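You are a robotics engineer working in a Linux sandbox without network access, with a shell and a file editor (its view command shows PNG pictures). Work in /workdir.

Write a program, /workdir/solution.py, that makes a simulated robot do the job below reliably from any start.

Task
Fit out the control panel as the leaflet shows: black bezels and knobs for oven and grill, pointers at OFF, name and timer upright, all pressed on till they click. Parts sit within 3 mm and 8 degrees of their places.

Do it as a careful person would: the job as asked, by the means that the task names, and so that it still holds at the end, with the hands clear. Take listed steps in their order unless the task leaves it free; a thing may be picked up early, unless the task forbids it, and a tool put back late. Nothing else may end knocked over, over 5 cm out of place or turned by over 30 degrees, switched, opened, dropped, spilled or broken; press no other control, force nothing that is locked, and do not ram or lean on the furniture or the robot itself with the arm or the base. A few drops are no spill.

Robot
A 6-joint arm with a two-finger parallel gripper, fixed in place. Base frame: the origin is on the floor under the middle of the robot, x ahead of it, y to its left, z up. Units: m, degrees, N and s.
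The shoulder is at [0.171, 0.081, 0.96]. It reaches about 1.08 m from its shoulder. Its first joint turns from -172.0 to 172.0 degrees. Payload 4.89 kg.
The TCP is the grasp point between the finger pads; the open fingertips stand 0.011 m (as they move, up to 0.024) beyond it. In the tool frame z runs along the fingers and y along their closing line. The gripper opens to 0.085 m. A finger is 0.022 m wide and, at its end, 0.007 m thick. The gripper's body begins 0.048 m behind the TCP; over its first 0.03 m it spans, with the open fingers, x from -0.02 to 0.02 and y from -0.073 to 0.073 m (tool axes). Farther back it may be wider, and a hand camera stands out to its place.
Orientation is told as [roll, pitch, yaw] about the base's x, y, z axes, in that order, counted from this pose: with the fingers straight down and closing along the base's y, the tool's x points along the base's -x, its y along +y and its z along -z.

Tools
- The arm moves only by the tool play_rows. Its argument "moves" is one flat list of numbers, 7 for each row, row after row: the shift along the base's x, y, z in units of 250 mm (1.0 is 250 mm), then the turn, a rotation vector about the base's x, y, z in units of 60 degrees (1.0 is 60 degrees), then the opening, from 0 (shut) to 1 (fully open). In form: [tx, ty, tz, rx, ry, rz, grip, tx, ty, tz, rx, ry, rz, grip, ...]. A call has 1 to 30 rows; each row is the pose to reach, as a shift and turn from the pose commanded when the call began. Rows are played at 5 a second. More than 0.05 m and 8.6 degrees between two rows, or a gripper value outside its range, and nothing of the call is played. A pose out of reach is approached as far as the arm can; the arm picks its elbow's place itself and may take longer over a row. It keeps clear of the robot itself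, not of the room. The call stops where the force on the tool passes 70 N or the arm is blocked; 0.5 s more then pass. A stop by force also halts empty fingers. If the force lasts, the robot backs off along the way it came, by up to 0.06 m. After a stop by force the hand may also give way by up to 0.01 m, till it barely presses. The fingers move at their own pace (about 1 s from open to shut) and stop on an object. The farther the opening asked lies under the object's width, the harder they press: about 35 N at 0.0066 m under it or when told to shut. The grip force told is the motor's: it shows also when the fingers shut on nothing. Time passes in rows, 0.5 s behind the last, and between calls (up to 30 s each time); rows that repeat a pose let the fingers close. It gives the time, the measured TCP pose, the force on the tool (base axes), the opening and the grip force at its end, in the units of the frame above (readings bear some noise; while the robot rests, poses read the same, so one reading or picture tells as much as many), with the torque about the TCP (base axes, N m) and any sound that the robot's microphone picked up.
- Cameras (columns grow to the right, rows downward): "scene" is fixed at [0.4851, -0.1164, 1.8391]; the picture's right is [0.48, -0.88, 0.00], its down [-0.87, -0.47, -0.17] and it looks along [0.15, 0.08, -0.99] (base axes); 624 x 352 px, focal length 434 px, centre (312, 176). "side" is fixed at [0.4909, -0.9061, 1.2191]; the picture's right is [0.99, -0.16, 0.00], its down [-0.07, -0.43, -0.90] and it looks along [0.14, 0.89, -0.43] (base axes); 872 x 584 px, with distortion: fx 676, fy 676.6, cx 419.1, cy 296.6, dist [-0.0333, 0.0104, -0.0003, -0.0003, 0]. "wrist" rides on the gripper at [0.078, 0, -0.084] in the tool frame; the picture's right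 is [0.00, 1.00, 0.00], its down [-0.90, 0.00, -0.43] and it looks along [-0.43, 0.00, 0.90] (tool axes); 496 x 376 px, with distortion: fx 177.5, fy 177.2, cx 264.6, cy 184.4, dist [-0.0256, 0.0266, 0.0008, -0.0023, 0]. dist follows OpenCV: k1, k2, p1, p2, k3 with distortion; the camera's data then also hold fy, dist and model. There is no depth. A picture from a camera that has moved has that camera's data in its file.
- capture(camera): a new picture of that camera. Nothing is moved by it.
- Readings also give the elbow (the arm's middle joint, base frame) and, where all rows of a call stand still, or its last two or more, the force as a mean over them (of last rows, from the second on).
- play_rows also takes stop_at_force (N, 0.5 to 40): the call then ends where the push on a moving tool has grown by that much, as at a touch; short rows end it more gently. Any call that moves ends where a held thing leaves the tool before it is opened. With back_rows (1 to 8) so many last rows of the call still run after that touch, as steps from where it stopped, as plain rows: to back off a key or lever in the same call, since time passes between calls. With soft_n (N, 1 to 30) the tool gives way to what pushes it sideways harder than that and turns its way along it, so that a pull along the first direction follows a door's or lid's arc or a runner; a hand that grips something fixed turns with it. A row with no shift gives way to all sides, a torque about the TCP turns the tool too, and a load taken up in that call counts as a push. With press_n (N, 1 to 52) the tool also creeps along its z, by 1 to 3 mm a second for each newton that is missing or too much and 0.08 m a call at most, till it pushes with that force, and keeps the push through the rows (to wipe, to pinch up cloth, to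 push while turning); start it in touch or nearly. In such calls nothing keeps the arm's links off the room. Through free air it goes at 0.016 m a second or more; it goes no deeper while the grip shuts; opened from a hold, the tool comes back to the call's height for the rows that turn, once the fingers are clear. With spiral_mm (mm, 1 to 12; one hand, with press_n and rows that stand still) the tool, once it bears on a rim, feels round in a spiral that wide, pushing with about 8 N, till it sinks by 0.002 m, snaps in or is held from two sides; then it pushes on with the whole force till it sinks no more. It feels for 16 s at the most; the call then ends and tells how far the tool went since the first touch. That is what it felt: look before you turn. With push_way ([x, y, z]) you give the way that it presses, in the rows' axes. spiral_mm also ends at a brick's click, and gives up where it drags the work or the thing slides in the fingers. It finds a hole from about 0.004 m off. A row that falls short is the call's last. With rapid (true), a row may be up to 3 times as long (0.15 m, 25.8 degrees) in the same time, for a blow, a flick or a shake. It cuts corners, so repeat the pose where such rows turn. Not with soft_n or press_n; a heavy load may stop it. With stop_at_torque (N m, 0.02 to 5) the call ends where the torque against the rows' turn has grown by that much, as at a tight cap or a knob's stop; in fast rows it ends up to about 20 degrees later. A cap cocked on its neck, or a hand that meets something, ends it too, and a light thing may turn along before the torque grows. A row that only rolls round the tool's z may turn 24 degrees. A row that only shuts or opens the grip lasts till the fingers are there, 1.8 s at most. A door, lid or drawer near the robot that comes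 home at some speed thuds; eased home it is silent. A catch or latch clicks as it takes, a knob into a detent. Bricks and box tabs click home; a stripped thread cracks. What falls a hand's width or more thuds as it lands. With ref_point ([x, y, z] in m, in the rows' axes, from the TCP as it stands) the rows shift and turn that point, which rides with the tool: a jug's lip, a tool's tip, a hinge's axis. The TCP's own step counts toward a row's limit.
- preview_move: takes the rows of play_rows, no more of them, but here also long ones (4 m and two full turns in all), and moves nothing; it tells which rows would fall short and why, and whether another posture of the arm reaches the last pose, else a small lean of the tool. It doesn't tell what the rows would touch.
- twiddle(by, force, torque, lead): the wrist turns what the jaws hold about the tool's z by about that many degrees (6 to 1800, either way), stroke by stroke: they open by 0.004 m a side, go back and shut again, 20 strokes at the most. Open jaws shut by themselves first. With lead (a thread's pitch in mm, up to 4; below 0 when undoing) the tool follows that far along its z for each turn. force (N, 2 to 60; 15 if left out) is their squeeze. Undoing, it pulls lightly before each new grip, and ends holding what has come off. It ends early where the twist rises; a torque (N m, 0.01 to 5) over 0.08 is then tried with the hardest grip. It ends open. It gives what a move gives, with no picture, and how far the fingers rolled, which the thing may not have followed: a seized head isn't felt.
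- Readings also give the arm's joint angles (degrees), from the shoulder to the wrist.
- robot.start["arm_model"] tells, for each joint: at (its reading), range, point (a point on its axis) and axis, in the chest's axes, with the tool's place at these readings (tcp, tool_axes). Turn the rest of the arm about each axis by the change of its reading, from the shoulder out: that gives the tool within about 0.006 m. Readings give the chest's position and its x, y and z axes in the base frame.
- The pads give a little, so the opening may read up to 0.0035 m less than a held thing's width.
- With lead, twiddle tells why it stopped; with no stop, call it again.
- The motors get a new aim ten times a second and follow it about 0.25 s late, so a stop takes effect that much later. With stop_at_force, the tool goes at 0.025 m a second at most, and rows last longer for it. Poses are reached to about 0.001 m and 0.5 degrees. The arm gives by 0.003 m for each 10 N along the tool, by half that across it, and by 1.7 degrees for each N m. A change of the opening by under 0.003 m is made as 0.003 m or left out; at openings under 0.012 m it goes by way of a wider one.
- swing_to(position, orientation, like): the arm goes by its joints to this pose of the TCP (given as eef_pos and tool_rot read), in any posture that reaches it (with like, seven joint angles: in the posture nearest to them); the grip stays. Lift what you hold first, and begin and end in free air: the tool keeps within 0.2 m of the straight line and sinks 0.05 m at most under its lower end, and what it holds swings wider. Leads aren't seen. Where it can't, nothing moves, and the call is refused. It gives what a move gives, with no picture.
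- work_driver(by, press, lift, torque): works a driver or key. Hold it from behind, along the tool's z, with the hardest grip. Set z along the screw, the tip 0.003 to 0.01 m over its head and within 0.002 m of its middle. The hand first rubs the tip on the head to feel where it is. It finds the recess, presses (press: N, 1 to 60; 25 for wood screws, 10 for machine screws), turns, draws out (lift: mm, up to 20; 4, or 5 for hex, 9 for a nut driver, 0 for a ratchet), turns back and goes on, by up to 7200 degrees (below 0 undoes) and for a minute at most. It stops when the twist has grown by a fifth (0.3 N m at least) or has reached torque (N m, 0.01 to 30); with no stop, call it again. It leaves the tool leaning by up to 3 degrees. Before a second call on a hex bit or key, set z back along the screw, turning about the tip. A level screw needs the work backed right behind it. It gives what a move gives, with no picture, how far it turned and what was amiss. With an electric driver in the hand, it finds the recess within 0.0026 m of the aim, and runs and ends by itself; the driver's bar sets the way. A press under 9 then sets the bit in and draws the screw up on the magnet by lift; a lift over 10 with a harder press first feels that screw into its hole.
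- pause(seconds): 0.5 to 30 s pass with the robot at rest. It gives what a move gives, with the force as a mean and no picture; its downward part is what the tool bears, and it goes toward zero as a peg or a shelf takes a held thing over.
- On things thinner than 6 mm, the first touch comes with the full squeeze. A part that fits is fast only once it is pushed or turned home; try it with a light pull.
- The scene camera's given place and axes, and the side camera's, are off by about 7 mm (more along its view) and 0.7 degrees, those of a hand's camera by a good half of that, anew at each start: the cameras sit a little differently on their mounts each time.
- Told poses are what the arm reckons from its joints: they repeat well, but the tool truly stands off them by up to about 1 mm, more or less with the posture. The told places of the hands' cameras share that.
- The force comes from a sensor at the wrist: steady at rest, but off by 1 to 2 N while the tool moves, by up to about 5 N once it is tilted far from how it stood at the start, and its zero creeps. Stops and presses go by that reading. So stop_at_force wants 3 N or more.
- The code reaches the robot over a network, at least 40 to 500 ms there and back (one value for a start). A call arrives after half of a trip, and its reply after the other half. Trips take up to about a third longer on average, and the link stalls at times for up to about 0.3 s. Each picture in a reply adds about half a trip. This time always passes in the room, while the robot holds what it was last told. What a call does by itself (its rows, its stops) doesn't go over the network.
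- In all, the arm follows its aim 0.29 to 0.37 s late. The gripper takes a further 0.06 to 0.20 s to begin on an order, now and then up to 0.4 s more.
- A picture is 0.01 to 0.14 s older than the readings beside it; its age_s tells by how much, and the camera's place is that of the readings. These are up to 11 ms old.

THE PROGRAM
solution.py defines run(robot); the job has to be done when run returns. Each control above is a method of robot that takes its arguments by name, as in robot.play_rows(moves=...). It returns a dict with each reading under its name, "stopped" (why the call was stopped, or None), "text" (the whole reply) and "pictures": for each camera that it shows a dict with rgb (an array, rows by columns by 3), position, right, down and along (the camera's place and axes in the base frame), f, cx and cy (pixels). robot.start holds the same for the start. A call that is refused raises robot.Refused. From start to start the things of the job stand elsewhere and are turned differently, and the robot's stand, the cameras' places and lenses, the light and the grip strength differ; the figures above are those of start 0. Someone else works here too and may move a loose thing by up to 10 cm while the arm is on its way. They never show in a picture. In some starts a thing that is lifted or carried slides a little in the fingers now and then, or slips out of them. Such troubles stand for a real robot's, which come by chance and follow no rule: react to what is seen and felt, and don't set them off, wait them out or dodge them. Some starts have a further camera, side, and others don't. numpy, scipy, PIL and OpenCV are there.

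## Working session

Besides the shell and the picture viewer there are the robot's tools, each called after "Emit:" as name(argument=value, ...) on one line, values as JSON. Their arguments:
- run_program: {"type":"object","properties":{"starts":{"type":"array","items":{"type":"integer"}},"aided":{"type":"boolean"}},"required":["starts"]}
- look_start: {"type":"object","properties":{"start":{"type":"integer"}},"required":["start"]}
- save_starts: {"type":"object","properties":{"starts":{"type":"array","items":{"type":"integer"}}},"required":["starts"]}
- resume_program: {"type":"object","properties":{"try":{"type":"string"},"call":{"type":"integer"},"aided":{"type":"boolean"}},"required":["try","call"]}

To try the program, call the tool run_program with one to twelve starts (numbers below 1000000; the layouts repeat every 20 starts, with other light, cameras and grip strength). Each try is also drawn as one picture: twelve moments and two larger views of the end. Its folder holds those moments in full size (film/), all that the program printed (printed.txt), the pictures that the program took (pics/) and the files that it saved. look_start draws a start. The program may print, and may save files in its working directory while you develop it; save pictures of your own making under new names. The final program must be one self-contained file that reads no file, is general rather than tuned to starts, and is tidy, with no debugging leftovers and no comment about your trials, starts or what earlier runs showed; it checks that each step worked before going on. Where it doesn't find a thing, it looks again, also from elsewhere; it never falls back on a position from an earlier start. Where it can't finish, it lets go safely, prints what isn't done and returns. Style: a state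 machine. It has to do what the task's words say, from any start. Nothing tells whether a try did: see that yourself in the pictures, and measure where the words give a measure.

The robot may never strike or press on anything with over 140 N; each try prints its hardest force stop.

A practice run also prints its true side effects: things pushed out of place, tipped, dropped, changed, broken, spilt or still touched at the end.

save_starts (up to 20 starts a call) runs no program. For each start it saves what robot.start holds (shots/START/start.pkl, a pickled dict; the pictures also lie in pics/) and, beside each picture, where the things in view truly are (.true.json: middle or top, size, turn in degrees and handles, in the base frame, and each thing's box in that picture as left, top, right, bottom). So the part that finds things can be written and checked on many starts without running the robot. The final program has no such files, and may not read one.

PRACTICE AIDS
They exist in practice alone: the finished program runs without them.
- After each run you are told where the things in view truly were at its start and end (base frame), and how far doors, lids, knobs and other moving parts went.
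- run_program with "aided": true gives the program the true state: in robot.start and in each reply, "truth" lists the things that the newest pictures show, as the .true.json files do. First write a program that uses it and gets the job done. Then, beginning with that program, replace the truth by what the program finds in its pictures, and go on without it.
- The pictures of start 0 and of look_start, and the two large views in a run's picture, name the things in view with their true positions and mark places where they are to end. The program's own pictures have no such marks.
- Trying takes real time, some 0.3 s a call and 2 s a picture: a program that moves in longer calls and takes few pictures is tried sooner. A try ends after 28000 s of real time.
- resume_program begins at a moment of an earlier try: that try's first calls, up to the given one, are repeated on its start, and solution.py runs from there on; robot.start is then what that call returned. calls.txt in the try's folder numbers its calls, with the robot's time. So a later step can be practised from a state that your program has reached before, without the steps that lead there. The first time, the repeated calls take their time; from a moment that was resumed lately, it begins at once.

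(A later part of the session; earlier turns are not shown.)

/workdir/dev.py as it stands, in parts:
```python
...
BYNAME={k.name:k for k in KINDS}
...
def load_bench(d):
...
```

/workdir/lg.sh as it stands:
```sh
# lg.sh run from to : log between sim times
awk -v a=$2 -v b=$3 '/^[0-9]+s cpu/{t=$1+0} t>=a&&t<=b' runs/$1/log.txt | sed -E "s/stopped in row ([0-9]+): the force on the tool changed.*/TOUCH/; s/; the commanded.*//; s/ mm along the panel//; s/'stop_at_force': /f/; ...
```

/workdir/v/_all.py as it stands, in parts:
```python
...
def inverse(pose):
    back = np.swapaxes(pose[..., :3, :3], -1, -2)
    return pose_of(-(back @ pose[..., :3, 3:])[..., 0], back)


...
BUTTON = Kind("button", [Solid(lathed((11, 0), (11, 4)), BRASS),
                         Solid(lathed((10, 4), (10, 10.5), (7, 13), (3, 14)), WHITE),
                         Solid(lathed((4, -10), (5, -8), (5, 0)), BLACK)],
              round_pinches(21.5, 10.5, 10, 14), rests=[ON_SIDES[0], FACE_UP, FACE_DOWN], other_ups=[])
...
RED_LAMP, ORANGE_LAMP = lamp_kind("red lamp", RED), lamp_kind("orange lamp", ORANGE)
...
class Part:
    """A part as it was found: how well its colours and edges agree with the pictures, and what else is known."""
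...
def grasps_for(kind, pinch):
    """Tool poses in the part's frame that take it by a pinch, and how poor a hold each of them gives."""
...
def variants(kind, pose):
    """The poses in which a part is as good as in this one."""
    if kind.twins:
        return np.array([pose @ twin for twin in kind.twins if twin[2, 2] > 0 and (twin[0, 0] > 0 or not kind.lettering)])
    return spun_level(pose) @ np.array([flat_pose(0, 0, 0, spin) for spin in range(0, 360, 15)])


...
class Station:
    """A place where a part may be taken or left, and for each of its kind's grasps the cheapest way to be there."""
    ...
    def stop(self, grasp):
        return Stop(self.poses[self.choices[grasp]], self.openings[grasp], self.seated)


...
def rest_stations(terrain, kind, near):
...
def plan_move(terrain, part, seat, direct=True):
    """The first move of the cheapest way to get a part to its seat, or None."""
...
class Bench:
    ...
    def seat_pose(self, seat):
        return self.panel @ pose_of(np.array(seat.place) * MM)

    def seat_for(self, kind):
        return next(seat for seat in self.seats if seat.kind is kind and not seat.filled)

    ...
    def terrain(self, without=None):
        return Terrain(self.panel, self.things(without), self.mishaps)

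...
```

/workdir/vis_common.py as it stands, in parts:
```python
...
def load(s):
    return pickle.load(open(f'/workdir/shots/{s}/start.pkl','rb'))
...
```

```bash
cd /workdir && bash lg.sh 010_start40 600 700; bash lg.sh 010_start40 1215 1400
```

```text
601s cpu162 GRASP brass bezel at 20 pinch0 cost1.4 lean0>0 open66 rise0.0
    call 1  err (0.39 0.16 -0.06) 0.16 F (0.50 0.10 -0.50) w 65.6 
    call 8 {f7} err (-0.21 -0.04 0.04) 0.16 F (-0.30 0.00 0.20) w 65.6 
    call 1  err (0.00 0.10 0.40) 0.30 F (0.00 -0.10 -0.50) w 52.8 
613s cpu162 LIFT brass bezel at 20
    call 5 {f12} err (-0.10 0.10 0.20) 0.00 F (-0.60 -0.70 -0.80) w 52.8 
615s cpu162 CARRY brass bezel at 20
    call 8  err (0.28 -0.08 -0.25) 0.23 F (-0.50 -0.20 -0.70) w 52.0 
    hand brass bezel 0.43 0.26 d022_hand_brass_bezel.png TRUE d (-0.77 0.68 -3.3) tool (0.92 0.48 3.3) tilt 4 yaw -88.0 exp yaw 76.4
618s cpu162 INSERT brass bezel at 20
    call 14 {f5} err (0.48 0.22 3.3) 0.21 F (0.30 0.80 -0.80) w 52.0 TOUCH
    call 6 {'press_n': 10, 'spiral_mm': 4} err (1.6 0.50 -0.40) 1.2 F (-7.2 0.90 8.7) w 52.0 
    call 6 {'press_n': 10, 'spiral_mm': 8} err (-2.3 -1.2 0.90) 5.2 F (3.2 4.2 6.3) w 52.0 
    inserted (-0.22 -0.48 3.8)
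657s cpu162 GIVE_BACK brass bezel at 20
    call 5 {f25} err (-0.90 -1.1 -3.6) 0.14 F (0.00 -0.60 -1.1) w 52.0 
659s cpu162 CARRY brass bezel at 20
    call 8  err (-0.25 -0.47 0.25) 0.18 F (0.50 -0.50 -0.50) w 52.0 
    hand brass bezel 0.77 0.27 d023_hand_brass_bezel.png TRUE d (-0.54 -0.10 -2.8) tool (0.42 -0.36 2.8) tilt 2 yaw -105.0 exp yaw 60.1
662s cpu162 SET_DOWN brass bezel at 20
    call 15 {f4} err (0.55 0.03 5.4) 0.37 F (-0.40 0.00 0.00) w 52.0 TOUCH
    call 1  err (0.00 0.00 0.00) 0.00 F (-0.60 -0.30 0.10) w 66.0 
    call 1  err (-0.23 0.15 -0.20) 0.10 F (-0.30 0.50 -1.1) w 66.0 
669s cpu162 CHOOSE brass bezel at 20
669s cpu164 LOOK brass bezel at 20 rss491
    call 8  err (0.14 -0.11 0.69) 0.24 F (-0.60 -0.50 0.00) w 66.0 
    call 5  err (-0.41 0.18 -0.61) 0.38 F (-0.10 -0.50 -0.40) w 66.0 
    call 4  err (0.26 -0.32 0.74) 0.22 F (0.30 0.10 -1.0) w 66.0 
    still brass bezel 0.89 0.76 0.69
    part brass bezel (584.9 66.6 756.5) tilt 0.00 yaw -91.5 0.85 0.77 True True d024_look_brass_bezel.png TRUE d (0.10 0.41 -0.50) tool (-0.08 0.42 0.50) tilt 0 yaw 33.0 exp yaw -91.5
677s cpu168 GRASP brass bezel at 20 pinch0 cost1.4 lean0>0 open66 rise0.0
    call 1  err (0.01 0.70 -0.36) 0.22 F (0.10 -0.40 0.40) w 66.0 
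    call 8 {f7} err (-0.19 -0.60 -0.16) 0.52 F (0.50 0.00 0.40) w 66.0 
    call 1  err (-0.10 0.00 0.40) 0.00 F (0.60 0.10 1.0) w 53.6 
688s cpu168 LIFT brass bezel at 20
    call 5 {f12} err (-0.10 -0.20 -0.20) 0.00 F (0.30 -1.0 -0.80) w 53.6 
690s cpu169 CARRY brass bezel at 20
    call 8  err (0.43 -0.73 -0.46) 0.52 F (-0.10 -0.60 -0.60) w 53.6 
    hand brass bezel 0.62 0.59 d025_hand_brass_bezel.png TRUE d (0.24 0.34 -0.10) tool (0.06 0.41 0.10) tilt 0 yaw -9.0 exp yaw 46.8
693s cpu169 INSERT brass bezel at 20
    call 14 {f5} err (0.13 0.47 0.20) 0.20 F (0.40 -0.30 -0.90) w 53.6 
    inserted (0.13 0.47 0.20)
    call 1  err (-0.10 0.00 0.00) 0.00 F (0.20 -0.50 -0.90) w 66.8 
    call 1  err (-0.32 0.29 0.20) 0.10 F (-0.20 -0.20 -0.40) w 66.8 
699s cpu169 PRESS brass bezel at 20
    call 7  err (-0.13 0.35 0.16) 0.31 F (0.00 -0.50 -0.90) w 29.6 
    call 8 {f4} err (0.37 -0.15 3.7) 0.31 F (-0.40 -0.20 0.30) w 29.6 TOUCH
    call 6 {'press_n': 30} err (0.60 -0.30 0.00) 0.33 F (-2.8 1.3 29.6) w 27.6 
    pressed 30 (0.97 -0.45 -0.34) 0
    call 2  err (-1.6 0.30 -14.9) 0.32 F (-0.10 0.00 -0.90) w 29.6 stopped in row 2: the held thing left the tool
1218s cpu243 LIFT brass knob at -190
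    call 5 {f12} err (0.30 -0.20 0.00) 0.00 F (0.70 -0.30 -1.8) w 12.8 
1220s cpu243 CARRY brass knob at -190
    call 19  err (0.29 0.00 0.20) 0.52 F (0.10 0.00 -1.5) w 12.8 
    hand brass knob -0.00 0.31 d050_hand_brass_knob.png TRUE d (1.4 -0.64 -3.3) tool (-1.4 -0.68 3.3) tilt 0 yaw -89.0 exp yaw -88.5
1225s cpu243 INSERT brass knob at -190
    call 7 {f5} err (-0.21 0.20 13.8) 0.50 F (0.30 -0.40 -1.6) w 12.8 TOUCH
    call 6 {'press_n': 10, 'spiral_mm': 4} err (-1.2 -0.30 -8.9) 1.2 F (0.30 0.60 0.60) w 12.8 stopped in row 6: it sank and bears again, or is held from two sides
    call 6 {'press_n': 10, 'spiral_mm': 8} err (0.40 0.40 -0.40) 0.30 F (0.90 1.1 5.7) w 12.8 
    inserted (-1.0 0.30 4.5)
1252s cpu243 GIVE_BACK brass knob at -190
    call 5 {f25} err (-0.60 -0.30 -2.5) 0.00 F (0.50 -0.30 -1.8) w 12.8 
1254s cpu245 CARRY brass knob at -190
    call 6  err (0.54 0.43 -0.20) 0.44 F (0.70 0.00 -1.4) w 12.8 
    hand brass knob 0.73 0.39 d051_hand_brass_knob.png TRUE d (1.2 -0.74 -2.9) tool (-1.2 -0.71 2.9) tilt 1 yaw -90.0 exp yaw -89.7
1258s cpu245 SET_DOWN brass knob at -190
    call 15 {f4} err (-0.16 -0.07 5.3) 0.36 F (0.40 -0.40 -0.30) w 12.8 TOUCH
    call 1  err (0.00 0.00 0.00) 0.00 F (0.60 -0.50 -0.50) w 25.2 
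    call 1  err (-0.50 -0.26 -0.50) 0.10 F (-0.20 -0.10 -1.1) w 25.2 
1265s cpu245 CHOOSE brass knob at -190
1265s cpu246 LOOK brass knob at -190 rss491
    call 11  err (0.47 -0.11 0.50) 0.20 F (0.40 -0.20 -1.1) w 25.2 
    call 6  err (-0.02 0.83 -0.26) 0.44 F (-0.40 -0.10 -1.1) w 25.2 
    call 4  err (-0.51 -0.47 0.14) 0.48 F (0.30 -0.40 -0.50) w 25.2 
    still brass knob 0.72 0.57 1.2
    part brass knob (649.4 -197.4 766.0) tilt 0.00 yaw -90.6 0.77 0.56 True True d052_look_brass_knob.png TRUE d (-0.41 0.38 -0.05) tool (0.42 0.37 -0.06) tilt 0 yaw -91.0 exp yaw -90.6
1274s cpu250 GRASP brass knob at -190 pinch0 cost1.1 lean15>15 open25 rise0.0
    call 1  err (-0.03 -0.44 0.04) 0.48 F (0.10 -0.80 -0.70) w 25.2 
    call 9 {f7} err (0.37 0.06 0.04) 0.41 F (0.80 -0.50 -0.40) w 25.2 
    call 1  err (-0.10 0.00 0.10) 0.00 F (0.30 -0.50 -0.30) w 12.8 
1284s cpu250 LIFT brass knob at -190
    call 5 {f12} err (-0.20 0.20 0.20) 0.00 F (1.0 -0.90 -1.7) w 12.8 
1286s cpu250 CARRY brass knob at -190
    call 12  err (0.13 0.93 -0.30) 0.24 F (0.50 -0.70 -1.2) w 12.8 
    hand brass knob 0.06 0.34 d053_hand_brass_knob.png TRUE d (-0.37 -0.34 0.25) tool (0.30 -0.33 -0.34) tilt 0 yaw -89.0 exp yaw -88.8
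1290s cpu250 INSERT brass knob at -190
    call 6 {f5} err (0.33 0.23 2.4) 0.34 F (0.60 -0.60 -1.1) w 12.8 TOUCH
    inserted (0.33 0.23 2.4)
    call 1  err (-0.90 -0.90 0.10) 0.00 F (1.0 -0.40 -0.30) w 25.2 
    call 1  err (0.20 0.15 0.30) 0.00 F (-0.40 -0.50 -1.0) w 25.2 
1295s cpu250 PRESS brass knob at -190
    call 13  err (0.65 -0.19 -0.32) 0.45 F (0.20 -0.60 0.20) w 0.00 
    call 8 {f4} err (0.35 -0.09 5.4) 0.37 F (-0.10 -0.10 0.60) w 0.00 TOUCH
    call 6 {'press_n': 30} err (0.10 0.30 -1.5) 0.20 F (-7.8 -0.20 30.9) w 0.00  heard: snap
    pressed 30 (0.45 0.21 -0.12) 1
    call 2  err (-0.30 0.10 -15.3) 0.20 F (1.1 -0.60 -0.40) w 0.00 
1305s cpu250 CHOOSE brass knob at -190
1305s cpu251 LOOK brass knob at -260 rss491
    call 13  err (-0.33 0.13 0.68) 0.33 F (0.50 0.30 -0.70) w 24.8 
    call 5  err (-0.53 -0.37 -0.30) 0.33 F (0.40 0.70 -0.20) w 24.8 
    call 4  err (0.20 0.73 0.01) 0.30 F (1.0 -0.10 -0.80) w 24.8 
    still brass knob 0.86 0.60 1.8
    part brass knob (560.2 133.5 766.0) tilt 0.00 yaw -89.9 0.85 0.59 True True d054_look_brass_knob.png TRUE d (-0.18 0.54 -0.05) tool (0.18 0.54 0.05) tilt 0 yaw -90.0 exp yaw -89.9
1314s cpu253 GRASP brass knob at -260 pinch0 cost0.9 lean0>0 open25 rise0.0
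    call 1  err (0.05 -0.56 -0.39) 0.57 F (-0.40 0.60 -0.50) w 24.8 
    call 8 {f7} err (0.45 -0.16 0.41) 0.16 F (0.80 -0.10 -0.30) w 24.8 
    call 1  err (0.00 0.00 0.40) 0.10 F (0.20 0.60 -0.20) w 12.8 
1322s cpu253 LIFT brass knob at -260
    call 5 {f12} err (0.10 -0.20 -0.20) 0.00 F (0.50 -0.30 -1.1) w 12.8 
1324s cpu254 CARRY brass knob at -260
    call 7  err (-0.30 0.52 -0.10) 0.13 F (0.90 0.10 -1.6) w 12.8 
    hand brass knob -0.02 0.40 d055_hand_brass_knob.png TRUE d (-0.24 0.09 0.04) tool (0.23 0.10 -0.04) tilt 0 yaw -88.0 exp yaw -88.5
1326s cpu254 INSERT brass knob at -260
    call 6 {f5} err (0.50 0.12 3.9) 0.13 F (0.50 1.3 -2.0) w 12.8 TOUCH
    inserted (0.50 0.12 3.9)
    call 1  err (0.00 0.00 0.10) 0.00 F (-0.30 0.50 -1.0) w 25.2 
    call 1  err (-0.60 -0.55 0.40) 0.00 F (0.20 -0.60 -0.50) w 25.2 
1331s cpu254 PRESS brass knob at -260
    call 2  err (0.05 0.53 -0.32) 0.25 F (0.50 0.00 -0.20) w 0.00 
    call 8 {f4} err (0.15 0.63 5.3) 0.40 F (0.20 -0.30 -0.50) w 0.00 TOUCH
    call 6 {'press_n': 30} err (0.20 0.10 -1.3) 0.22 F (-5.7 1.0 31.3) w 0.00  heard: snap
    pressed 30 (0.35 0.73 -0.02) 1
    call 2  err (-0.20 -0.10 -16.0) 0.32 F (1.3 -0.80 -0.40) w 0.00 
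1339s cpu254 CHOOSE brass knob at -260
1339s cpu254 INSPECT  rss491
    call 13  err (-0.13 -0.46 0.40) 0.30 F (0.10 -0.10 -1.3) w 85.3 
    call 4  err (0.53 -0.62 -0.50) 0.31 F (0.00 -0.20 -1.1) w 85.3 
    call 4  err (-0.71 0.82 0.00) 0.36 F (0.90 0.20 0.00) w 85.3 
    call 4  err (-0.05 -0.75 -0.10) 0.46 F (0.20 0.30 -0.70) w 85.3 
    call 4  err (0.11 0.09 0.60) 0.23 F (0.20 0.10 -0.80) w 85.3 
    call 4  err (0.27 0.33 -0.40) 0.23 F (0.60 0.30 -0.30) w 85.3 
    call 4  err (0.33 0.37 0.60) 0.23 F (0.00 0.30 -0.50) w 85.3 
    inspected black knob at 260 0.07 0.46 0.52 0.18
    inspected black knob at 190 0.06 0.48 0.44 2.4
    inspected brass knob at 20 0.01 0.54 0.32 1.7
    inspected brass knob at -50 0.04 0.50 0.31 0.37
    inspected brass knob at -120 0.03 0.51 0.49 0.61
    inspected brass knob at -190 0.01 0.57 0.61 1.4
1356s cpu254 CHOOSE 
1356s cpu255 PRESS brass knob at -260
    call 16  err (-0.45 0.03 -1.0) 0.30 F (0.90 0.00 -0.60) w 0.00 
    call 7 {f4} err (-0.05 -0.57 4.2) 0.36 F (0.80 -0.20 -0.60) w 0.00 TOUCH
    call 6 {'press_n': 30} err (0.10 0.00 -0.10) 0.10 F (-6.7 -0.90 29.4) w 0.00 
    pressed 30 (0.05 -0.57 0.08) 0
    call 2  err (0.00 0.20 -15.7) 0.10 F (0.80 -1.3 -0.80) w 0.00 
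1367s cpu255 CHOOSE brass knob at -260
1367s cpu255 LEAVE 
    call 10  err (0.20 0.20 0.10) 0.14 F (0.20 0.50 -0.10) w 0.00 
```

```bash
cd /workdir && export OMP_NUM_THREADS=1 OPENBLAS_NUM_THREADS=1 && cat > t24.py <<'EOF'
from dev import *
b=load_bench('runs/010_start49'); b.views=b.views[:1]
b.loose=[Part(BYNAME[n],p) for n,p in pickle.load(open('v/l49.pkl','rb'))]
for q in b.loose:
    if q.kind in (BUTTON,ORANGE_LAMP):
        k=q.kind; t=b.terrain(q); st=Station(t,k,variants(k,q.pose))
        print(k.name, (inverse(b.panel)@q.pose).round(3))
        g=np.concatenate([grasps_for(k,p)[0] for p in k.pinches])
        ok=np.flatnonzero(np.isfinite(st.costs))
        rs=rest_stations(t,k,q.middle)
        for i in ok:
            tool=inverse(b.panel)@st.stop(i).pose@g[i]
            print(i,st.costs[i].round(1),tool[:3,2].round(2),tool[:3,1].round(2),(tool[:3,3]*1000).round(0),st.openings[i],min(r.costs[i] for r in rs))
        t0=time.time(); p=plan_move(t,q,b.seat_pose(b.seat_for(k))); print(p and p.cost,time.time()-t0)
EOF
python3 t24.py; grep -n found runs/010_start49/log.txt | head -30; sed -n 1,60p src/40_shapes.py
```

```text
orange lamp [[ 0.845  0.    -0.534 -0.118]
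 [-0.534  0.    -0.845 -0.089]
 [ 0.     1.     0.    -0.03 ]
 [ 0.     0.     0.     1.   ]]
None 2.5294301509857178
button [[ 0.832 -0.555 -0.    -0.187]
 [-0.555 -0.832 -0.    -0.077]
 [ 0.     0.    -1.    -0.024]
 [ 0.     0.     0.     1.   ]]
3478 1.6 [ 0.02  0.38 -0.92] [-1.    0.06  0.  ] [-188.  -93.   -9.] 0.0335 0.19874903559684753
3561 1.5 [ 0.02  0.26 -0.97] [-1.    0.06  0.  ] [-188.  -90.   -7.] 0.0335 0.09283189475536346
3626 2.1 [ 0.01  0.13 -0.99] [-1.    0.06  0.  ] [-188.  -87.   -4.] 0.029500000000000002 0.029093561694025993
5612 2.1 [ 0.01  0.13 -0.99] [-1.    0.06  0.  ] [-188.  -87.   -4.] 0.029500000000000002 0.029093561694025993
5682 1.5 [ 0.02  0.26 -0.97] [-1.    0.06  0.  ] [-188.  -90.   -7.] 0.0335 0.09283189475536346
5748 1.6 [ 0.02  0.38 -0.92] [-1.    0.06  0.  ] [-188.  -93.   -9.] 0.0335 0.19874903559684753
7388 1.6 [-0. -0. -1.] [-1.    0.06  0.  ] [-187.  -84.    4.] 0.018000000000000002 0.0024130793754011393
7393 1.6 [-0. -0. -1.] [-1.    0.06  0.  ] [-187.  -84.    3.] 0.018000000000000002 0.0024130793754011393
7398 1.6 [-0. -0. -1.] [-1.    0.06  0.  ] [-187.  -84.    2.] 0.018000000000000002 0.0024130793754011393
7565 1.6 [ 0.02  0.26 -0.97] [-1.    0.06  0.  ] [-188.  -90.    2.] 0.018000000000000002 0.08724342286586761
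7571 1.9 [ 0.01  0.13 -0.99] [-1.    0.06  0.  ] [-188.  -87.    3.] 0.015 0.023690998554229736
7670 1.6 [-0. -0. -1.] [-1.    0.06  0.  ] [-187.  -84.    4.] 0.018000000000000002 0.0024130793754011393
7675 1.6 [-0. -0. -1.] [-1.    0.06  0.  ] [-187.  -84.    3.] 0.018000000000000002 0.0024130793754011393
7680 1.6 [-0. -0. -1.] [-1.    0.06  0.  ] [-187.  -84.    2.] 0.018000000000000002 0.0024130793754011393
7685 1.9 [ 0.01  0.13 -0.99] [-1.    0.06  0.  ] [-188.  -87.    3.] 0.015 0.023690998554229736
7695 1.6 [ 0.02  0.26 -0.97] [-1.    0.06  0.  ] [-188.  -90.    2.] 0.018000000000000002 0.08724342286586761
12.51746706009794 4.979130029678345
35:    found red lamp (673.7 30.3 765.3) 0.00 0.65 0.54 True True
36:    found orange lamp (724.5 16.6 747.9) 90.0 0.40 0.32 True True
37:    found brass knob (597.1 -176.1 766.0) 0.00 0.81 0.50 True True
38:    found brass knob (699.1 -254.5 766.0) 0.00 0.80 0.52 True True
39:    found brass knob (674.9 -176.6 766.1) 0.00 0.83 0.55 True True
40:    found timer frame (674.0 -412.2 757.5) 0.00 0.82 0.71 True True
41:    found timer (674.4 -332.1 763.0) 0.00 0.65 0.60 True True
42:    found brass knob (575.2 -422.5 766.0) 0.00 0.75 0.50 True True
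43:    found button (738.5 85.1 752.0) 180.0 0.49 0.54 True True
44:    found brass bezel (704.0 294.8 756.5) 0.00 0.85 0.59 True True
45:    found brass knob (599.2 -354.9 766.0) 0.00 0.83 0.55 True True
46:    found black knob (596.7 -259.8 766.1) 0.00 0.74 0.55 True True
47:    found black knob (596.8 -512.4 766.1) 0.00 0.77 0.51 True True
48:    found name plate (673.8 -504.5 763.0) 0.00 0.57 0.67 True True
49:    found brass bezel (592.7 197.0 756.5) 0.00 0.87 0.76 True True
50:    found black bezel (690.7 193.8 756.5) 0.00 0.77 0.63 True True
51:    found black bezel (594.3 113.1 756.5) 0.00 0.80 0.69 True True
52:    found brass bezel (554.1 293.3 756.3) 0.00 0.58 0.72 True True
53:    found brass bezel (595.8 29.3 756.5) 0.00 0.87 0.74 True True
54:    found brass bezel (630.3 -52.2 756.5) 0.00 0.86 0.71 True True


# ---------------------------------------------------------------- shapes

BRASS, BLACK, WHITE, RED, ORANGE, WOOD, FELT, ENAMEL, KNOWN = range(9)


def lathed(*profile, x=0.0, y=0.0, sides=24):
    """Corner points of a turned piece, from (radius, height) pairs in mm."""
    angles = (np.arange(sides) + 0.5) * 2 * math.pi / sides
    return np.array([(x + r * math.cos(a), y + r * math.sin(a), z) for r, z in profile for a in angles]) * MM


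def block(length, width, bottom, top, x=0.0, y=0.0, bevel=0.0):
    """Corner points of a box given in mm."""
    levels = sorted({(bottom, bevel), (bottom + bevel, 0), (top - bevel, 0), (top, bevel)})
    return np.array([(x + a * (length / 2 - inset), y + b * (width / 2 - inset), z)
                     for a in (-1, 1) for b in (-1, 1) for z, inset in levels]) * MM


class Solid:
    """A convex piece of one material."""

    def __init__(self, points, material=KNOWN):
        hull = ConvexHull(points)
        self.points, self.material = points, material
        self.planes = np.unique(hull.equations.round(7), axis=0).astype(np.float32)
        self.edges = []
        for face, neighbours in enumerate(hull.neighbors):
            for corner, other in enumerate(neighbours):
                normals = hull.equations[[face, other], :3]
                if face < other and normals[0] @ normals[1] < 0.9999:
                    self.edges.append((*points[np.delete(hull.simplices[face], corner)], *normals))

    def span(self, origins, rays):
        """How far along each ray it enters and leaves the piece."""
        outside = np.float32(origins) @ self.planes[:, :3].T + self.planes[:, 3]
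        rate = np.float32(rays) @ self.planes[:, :3].T
        reach = -outside / np.where(np.abs(rate) < 1e-9, 1e-9, rate)
        return np.where(rate <= -1e-9, reach, -np.inf).max(-1), np.where(rate > -1e-9, reach, np.inf).min(-1)


def sphere_points(count):
    height = 1 - (2 * np.arange(count) + 1) / count
    around, radius = np.arange(count) * math.pi * (3 - math.sqrt(5)), np.sqrt(1 - height ** 2)
    return np.column_stack([radius * np.cos(around), radius * np.sin(around), height])


def frame_along(direction):
    """A rotation whose z axis is this direction."""
    z = unit(direction)
    x = unit(np.cross(z, (0, 1, 0) if abs(z[1]) < 0.8 else (1, 0, 0)))
    return np.column_stack([x, np.cross(z, x), z])


def evenly(weights, count):
    """Indices that sample a list evenly by its weights."""
    return np.searchsorted(np.cumsum(weights), (np.arange(count) + 0.5) / count * weights.sum())
```

```bash
cd /workdir && for s in 42 45 58; do wc -l < runs/010_start$s/calls.txt; ls runs/010_start$s/pics | wc -l; tail -n 2 runs/010_start$s/calls.txt | cut -c1-200; done; du -sh runs; df -h /workdir | tail -1
```

```text
510
278
509 889.5 s play_rows
510 893.0 s play_rows
537
294
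536 972.6 s play_rows
537 976.0 s play_rows
655
368
654 1293.6 s play_rows
655 1297.1 s play_rows
2.0G	runs
/dev/vda        252G  3.5G   78G   5% /
```

```bash
cd /workdir && bash lg.sh 010_start58 140 300 | grep -v "^    call [0-9]*  err\|still" ; bash lg.sh 010_start58 625 680 | grep -v "still"; bash lg.sh 010_start58 960 1110 | grep -v "^    call [0-9]*  err.*w [0-9.]* $\|still"
```

```text
144s cpu91 GRASP timer at 105 pinch1 cost4.6 lean38>52 open68 REST
    call 9 {f7} err (-0.33 -0.13 -0.08) 0.26 F (1.2 0.60 -0.70) w 67.6 
174s cpu91 LIFT timer at 105
    call 5 {f12} err (0.30 -0.10 0.20) 0.00 F (1.2 1.1 -0.80) w 55.9 
175s cpu92 CARRY timer at 105
    hand timer 0.47 0.58 d004_hand_timer.png TRUE d (0.51 -0.16 0.44) tool (0.11 0.36 -0.58) tilt 180 yaw -150.0 exp yaw 30.0
180s cpu92 SET_DOWN timer at 105
    call 15 {f4} err (0.10 0.03 1.6) 0.04 F (-0.10 1.4 -1.5) w 55.9 TOUCH
186s cpu92 CHOOSE timer at 105
186s cpu92 LOOK timer at 105 rss488
    part timer (711.8 -262.1 763.0) tilt 180.0 yaw -149.9 0.83 0.58 True False d005_look_timer.png TRUE d (0.17 1.1 -0.00) tool (-0.69 0.87 0.00) tilt 180 yaw -150.0 exp yaw -149.9
194s cpu110 GRASP timer at 105 pinch0 cost6.3 lean45>45 open42 REST
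    call 9 {f7} err (-0.30 0.64 -0.36) 0.06 F (2.3 1.2 -1.5) w 42.1 
217s cpu110 LIFT timer at 105
    call 5 {f12} err (0.00 0.30 -0.10) 0.00 F (1.6 0.70 -2.5) w 29.9 
219s cpu110 CARRY timer at 105
    hand timer 0.57 0.61 d006_hand_timer.png TRUE d (0.19 0.03 -0.35) tool (-0.16 0.15 0.34) tilt 90 yaw -5.0 exp yaw 3.7
225s cpu111 SET_DOWN timer at 105
    call 15 {f4} err (-0.08 -0.14 2.3) 0.17 F (1.5 0.90 -2.0) w 29.9 TOUCH
231s cpu111 CHOOSE timer at 105
231s cpu111 LOOK timer at 105 rss491
    part timer (670.5 -432.6 780.0) tilt 90.0 yaw 97.3 0.84 0.60 True True d007_look_timer.png TRUE d (-0.49 0.58 -0.00) tool (-0.13 0.71 -0.23) tilt 90 yaw -121.0 exp yaw 97.3
242s cpu130 GRASP timer at 105 pinch0 cost4.3 lean45>45 open42 REST
    call 12 {f7} err (-0.12 -0.28 -0.57) 0.44 F (-0.70 -0.40 3.3) w 42.1 
271s cpu130 LIFT timer at 105
    call 5 {f12} err (0.00 0.00 0.30) 0.00 F (-0.30 0.00 2.5) w 29.9 
273s cpu130 CARRY timer at 105
    hand timer 0.57 0.68 d008_hand_timer.png TRUE d (0.29 0.64 1.4) tool (1.0 0.71 -0.91) tilt 0 yaw -30.0 exp yaw -29.9
278s cpu130 SET_DOWN timer at 105
    call 15 {f4} err (0.31 0.12 0.88) 0.18 F (-0.30 1.2 -0.20) w 29.9 TOUCH
284s cpu130 CHOOSE timer at 105
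284s cpu131 LOOK timer at 105 rss494
    part timer (712.4 -261.7 763.0) tilt 0.00 yaw -29.7 0.59 0.60 True True d009_look_timer.png TRUE d (-0.39 0.70 0.00) tool (0.69 0.42 -0.00) tilt 0 yaw -30.0 exp yaw -29.7
290s cpu135 GRASP timer at 105 pinch0 cost1.0 lean0>0 open42 rise0.0
    call 8 {f7} err (0.01 -0.10 0.01) 0.06 F (-0.40 0.80 0.60) w 42.1 
299s cpu135 LIFT timer at 105
    call 5 {f12} err (-0.20 0.10 -0.20) 0.10 F (-0.10 0.80 -0.20) w 29.9 
300s cpu135 CARRY timer at 105
    hand timer 0.25 0.47 d010_hand_timer.png TRUE d (-0.10 0.78 -0.30) tool (0.78 -0.12 0.30) tilt 0 yaw -91.0 exp yaw -91.2
630s cpu193 LIFT brass bezel at -120
    call 5 {f12} err (-0.10 0.00 -0.20) 0.00 F (0.50 1.1 -1.2) w 54.1 
631s cpu193 CARRY brass bezel at -120
    call 8  err (-90.0 10.5 0.45) 18.6 F (-0.20 1.3 -0.30) w 13.5 stopped in row 5: the held thing left the tool
    hand brass bezel -0.91 0.02 d026_hand_brass_bezel.png
633s cpu193 GIVE_BACK brass bezel at -120
    call 5 {f25} err (-0.10 -0.20 -0.10) 0.14 F (-0.50 0.80 -0.60) w 0.00 
635s cpu193 CARRY brass bezel at -120
635s cpu193 SEARCH brass bezel at -120
    call 5  err (0.30 -0.30 -0.30) 0.00 F (0.00 1.6 -0.50) w 85.3 
    call 4  err (-0.10 -0.10 0.30) 0.00 F (-0.10 1.5 -0.30) w 85.3 
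    call 4  err (0.00 0.70 -0.10) 0.00 F (-0.10 0.20 -0.80) w 85.3 
    call 5  err (-0.60 -0.30 0.30) 0.00 F (0.60 0.70 -0.90) w 85.3 
    call 4  err (0.70 0.00 -0.10) 0.00 F (0.50 1.2 -0.30) w 85.3 
    call 4  err (0.40 -0.00 -0.50) 0.00 F (-0.40 1.0 -0.20) w 85.3 
645s cpu201 CHOOSE brass bezel at -120
645s cpu202 LOOK brass bezel at -120 rss494
    call 7  err (-0.58 0.80 0.59) 0.30 F (-0.60 0.00 0.50) w 66.3 
    call 5  err (-0.01 -0.50 -0.21) 0.22 F (-0.30 1.0 -0.90) w 66.3 
    call 4  err (0.41 -0.19 0.04) 0.52 F (-0.40 1.0 0.00) w 66.3 
    part brass bezel (646.3 237.9 756.5) tilt 0.00 yaw -89.3 0.70 0.77 True True d027_look_brass_bezel.png TRUE d (-0.26 1.1 -0.50) tool (-0.07 1.1 0.50) tilt 0 yaw -90.0 exp yaw -89.3
659s cpu207 GRASP brass bezel at -120 pinch0 cost1.4 lean0>0 open66 rise0.0
    call 1  err (-0.33 -0.14 0.24) 0.24 F (0.20 0.90 -0.50) w 66.3 
    call 9 {f7} err (-0.23 -0.14 -0.26) 0.24 F (-0.20 0.60 0.00) w 66.3 
    call 1  err (0.00 0.00 0.10) 0.00 F (-0.30 0.70 0.10) w 52.0 
670s cpu207 LIFT brass bezel at -120
    call 5 {f12} err (0.10 -0.10 -0.30) 0.00 F (0.00 0.10 -1.2) w 52.0 
672s cpu207 CARRY brass bezel at -120
    call 9  err (-0.35 0.21 -0.05) 0.44 F (-0.40 1.3 -0.80) w 52.0 
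    hand brass bezel 0.55 0.59 d028_hand_brass_bezel.png TRUE d (-0.26 0.66 0.51) tool (-0.27 0.65 -0.51) tilt 0 yaw -61.0 exp yaw 134.3
674s cpu207 INSERT brass bezel at -120
    call 14 {f5} err (0.25 0.21 0.40) 0.32 F (-0.20 1.3 -0.80) w 52.0 
    inserted (0.25 0.21 0.40)
    call 1  err (0.00 0.00 0.00) 0.00 F (-0.50 1.5 -0.40) w 66.3 
    call 1  err (-0.03 0.02 -0.10) 0.00 F (-0.70 0.70 -1.1) w 66.3 
680s cpu207 PRESS brass bezel at -120
    call 7  err (0.39 -0.03 -0.04) 0.45 F (-0.40 1.2 -0.30) w 30.4 
    call 8 {f4} err (-0.21 0.07 3.7) 0.33 F (-0.30 0.90 1.4) w 30.4 TOUCH
    call 6 {'press_n': 30} err (0.20 -0.70 0.00) 0.20 F (-8.9 0.60 30.6) w 28.1 
    pressed 30 (-0.01 -0.63 -0.34) 0
    call 2  err (0.00 0.40 -17.1) 0.30 F (0.00 1.3 -1.3) w 29.6 stopped in row 2: the held thing left the tool
960s cpu248 LIFT brass knob at -50
    call 5 {f12} err (-0.50 0.00 -0.30) 0.00 F (-1.1 0.60 -1.2) w 12.7 
962s cpu248 CARRY brass knob at -50
    hand brass knob -0.03 0.18 d042_hand_brass_knob.png TRUE d (-0.84 0.16 -3.8) tool (0.87 0.13 3.8) tilt 1 yaw -91.0 exp yaw -90.8
966s cpu248 INSERT brass knob at -50
    call 6 {f5} err (0.52 0.33 8.3) 0.23 F (-0.50 1.6 -1.8) w 12.7 TOUCH
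    call 6 {'press_n': 10, 'spiral_mm': 4} err (-0.60 0.30 -2.2) 1.0 F (0.70 1.5 0.30) w 12.7 stopped in row 6: it sank and bears again, or is held from two sides
    call 6 {'press_n': 10, 'spiral_mm': 8} err (1.4 0.60 -1.4) 0.92 F (-13.2 1.8 9.1) w 12.7 
    inserted (1.3 1.2 4.7)
992s cpu248 GIVE_BACK brass knob at -50
    call 5 {f25} err (3.0 -0.10 -4.1) 0.80 F (-0.60 0.40 -1.5) w 12.7 
993s cpu250 CARRY brass knob at -50
    hand brass knob 0.76 0.35 d043_hand_brass_knob.png TRUE d (-0.48 -0.01 -2.7) tool (0.43 -0.25 2.7) tilt 1 yaw -120.0 exp yaw -119.9
998s cpu250 SET_DOWN brass knob at -50
    call 15 {f4} err (0.22 0.08 5.7) 0.29 F (0.60 -0.10 0.20) w 12.7 TOUCH
1003s cpu250 CHOOSE brass knob at -50
1003s cpu251 LOOK brass knob at -50 rss494
    part brass knob (759.7 -95.3 766.0) tilt 0.00 yaw -46.0 0.63 0.54 True True d044_look_brass_knob.png TRUE d (0.30 1.3 -0.05) tool (-1.1 0.73 0.34) tilt 0 yaw -45.0 exp yaw -46.0
1011s cpu255 GRASP brass knob at -50 pinch0 cost1.1 lean15>15 open25 rise0.0
    call 8 {f7} err (-0.00 0.66 -0.16) 0.16 F (0.10 0.20 -1.1) w 25.2 
1020s cpu255 LIFT brass knob at -50
    call 5 {f12} err (0.10 0.30 -0.40) 0.00 F (0.00 0.30 -1.7) w 12.7 
1022s cpu255 CARRY brass knob at -50
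    call 8  err (0.53 -0.05 1.1) 0.44 F (0.40 0.80 -0.50) w 0.00 stopped in row 8: the held thing left the tool
1024s cpu255 SEARCH brass knob at -50
1034s cpu261 CHOOSE brass knob at -50
1034s cpu262 LOOK brass knob at -50 rss494
    part brass knob (853.2 -30.8 799.1) tilt 28.2 yaw -78.7 0.29 0.48 False True d045_look_brass_knob.png TRUE d (-0.19 0.84 -0.11) tool (0.05 0.78 0.36) tilt 28 yaw -80.0 exp yaw -78.7
1045s cpu266 GRASP brass knob at -50 pinch0 cost1.4 lean18>15 open25 rise0.0
    call 9 {f7} err (-0.28 -0.42 -0.69) 0.29 F (-0.40 0.50 -1.0) w 25.2 
1055s cpu266 LIFT brass knob at -50
    call 5 {f12} err (-0.10 0.30 -0.10) 0.00 F (-0.40 1.0 -2.1) w 12.7 
1056s cpu266 CARRY brass knob at -50
    hand brass knob 0.01 0.40 d046_hand_brass_knob.png TRUE d (0.92 -0.03 0.01) tool (-0.89 -0.01 -0.24) tilt 2 yaw -91.0 exp yaw -90.8
1059s cpu266 INSERT brass knob at -50
    call 6 {f5} err (0.34 0.49 7.3) 0.26 F (0.20 0.70 -0.50) w 12.7 TOUCH
    call 6 {'press_n': 10, 'spiral_mm': 4} err (-0.70 0.20 -5.9) 0.98 F (-0.20 0.40 0.50) w 12.7 stopped in row 6: it sank and bears again, or is held from two sides
    inserted (-0.36 0.69 1.4)
1070s cpu266 PRESS brass knob at -50
    call 8 {f4} err (-0.14 -0.14 5.2) 0.11 F (0.10 0.60 0.70) w 0.00 TOUCH
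    call 6 {'press_n': 30} err (0.30 0.20 -1.3) 0.30 F (-7.5 1.9 29.4) w 0.00  heard: snap
    pressed 30 (0.16 0.06 -0.12) 1
1079s cpu266 CHOOSE brass knob at -50
1079s cpu267 LOOK brass knob at -120 rss494
    part brass knob (647.1 -127.6 766.1) tilt 0.00 yaw -70.3 0.75 0.58 True True d047_look_brass_knob.png TRUE d (-0.12 0.60 -0.05) tool (-0.09 0.61 0.05) tilt 0 yaw -70.0 exp yaw -70.3
1087s cpu271 GRASP brass knob at -120 pinch0 cost0.9 lean0>0 open25 rise0.0
    call 9 {f7} err (-0.21 0.37 -0.49) 0.33 F (-0.50 -0.10 -0.10) w 24.7 
1095s cpu271 LIFT brass knob at -120
    call 5 {f12} err (0.30 0.00 0.30) 0.00 F (-0.30 0.40 -0.60) w 0.00 stopped in row 5: the held thing left the tool
1097s cpu271 CARRY brass knob at -120
1097s cpu271 SEARCH brass knob at -120
1107s cpu277 CHOOSE brass knob at -120
1107s cpu277 LOOK brass knob at -120 rss494
    part brass knob (648.4 -129.4 766.1) tilt 0.00 yaw -70.1 0.77 0.58 True True d048_look_brass_knob.png TRUE d (0.56 1.4 -0.05) tool (-0.99 1.1 0.05) tilt 0 yaw -71.0 exp yaw -70.1
```

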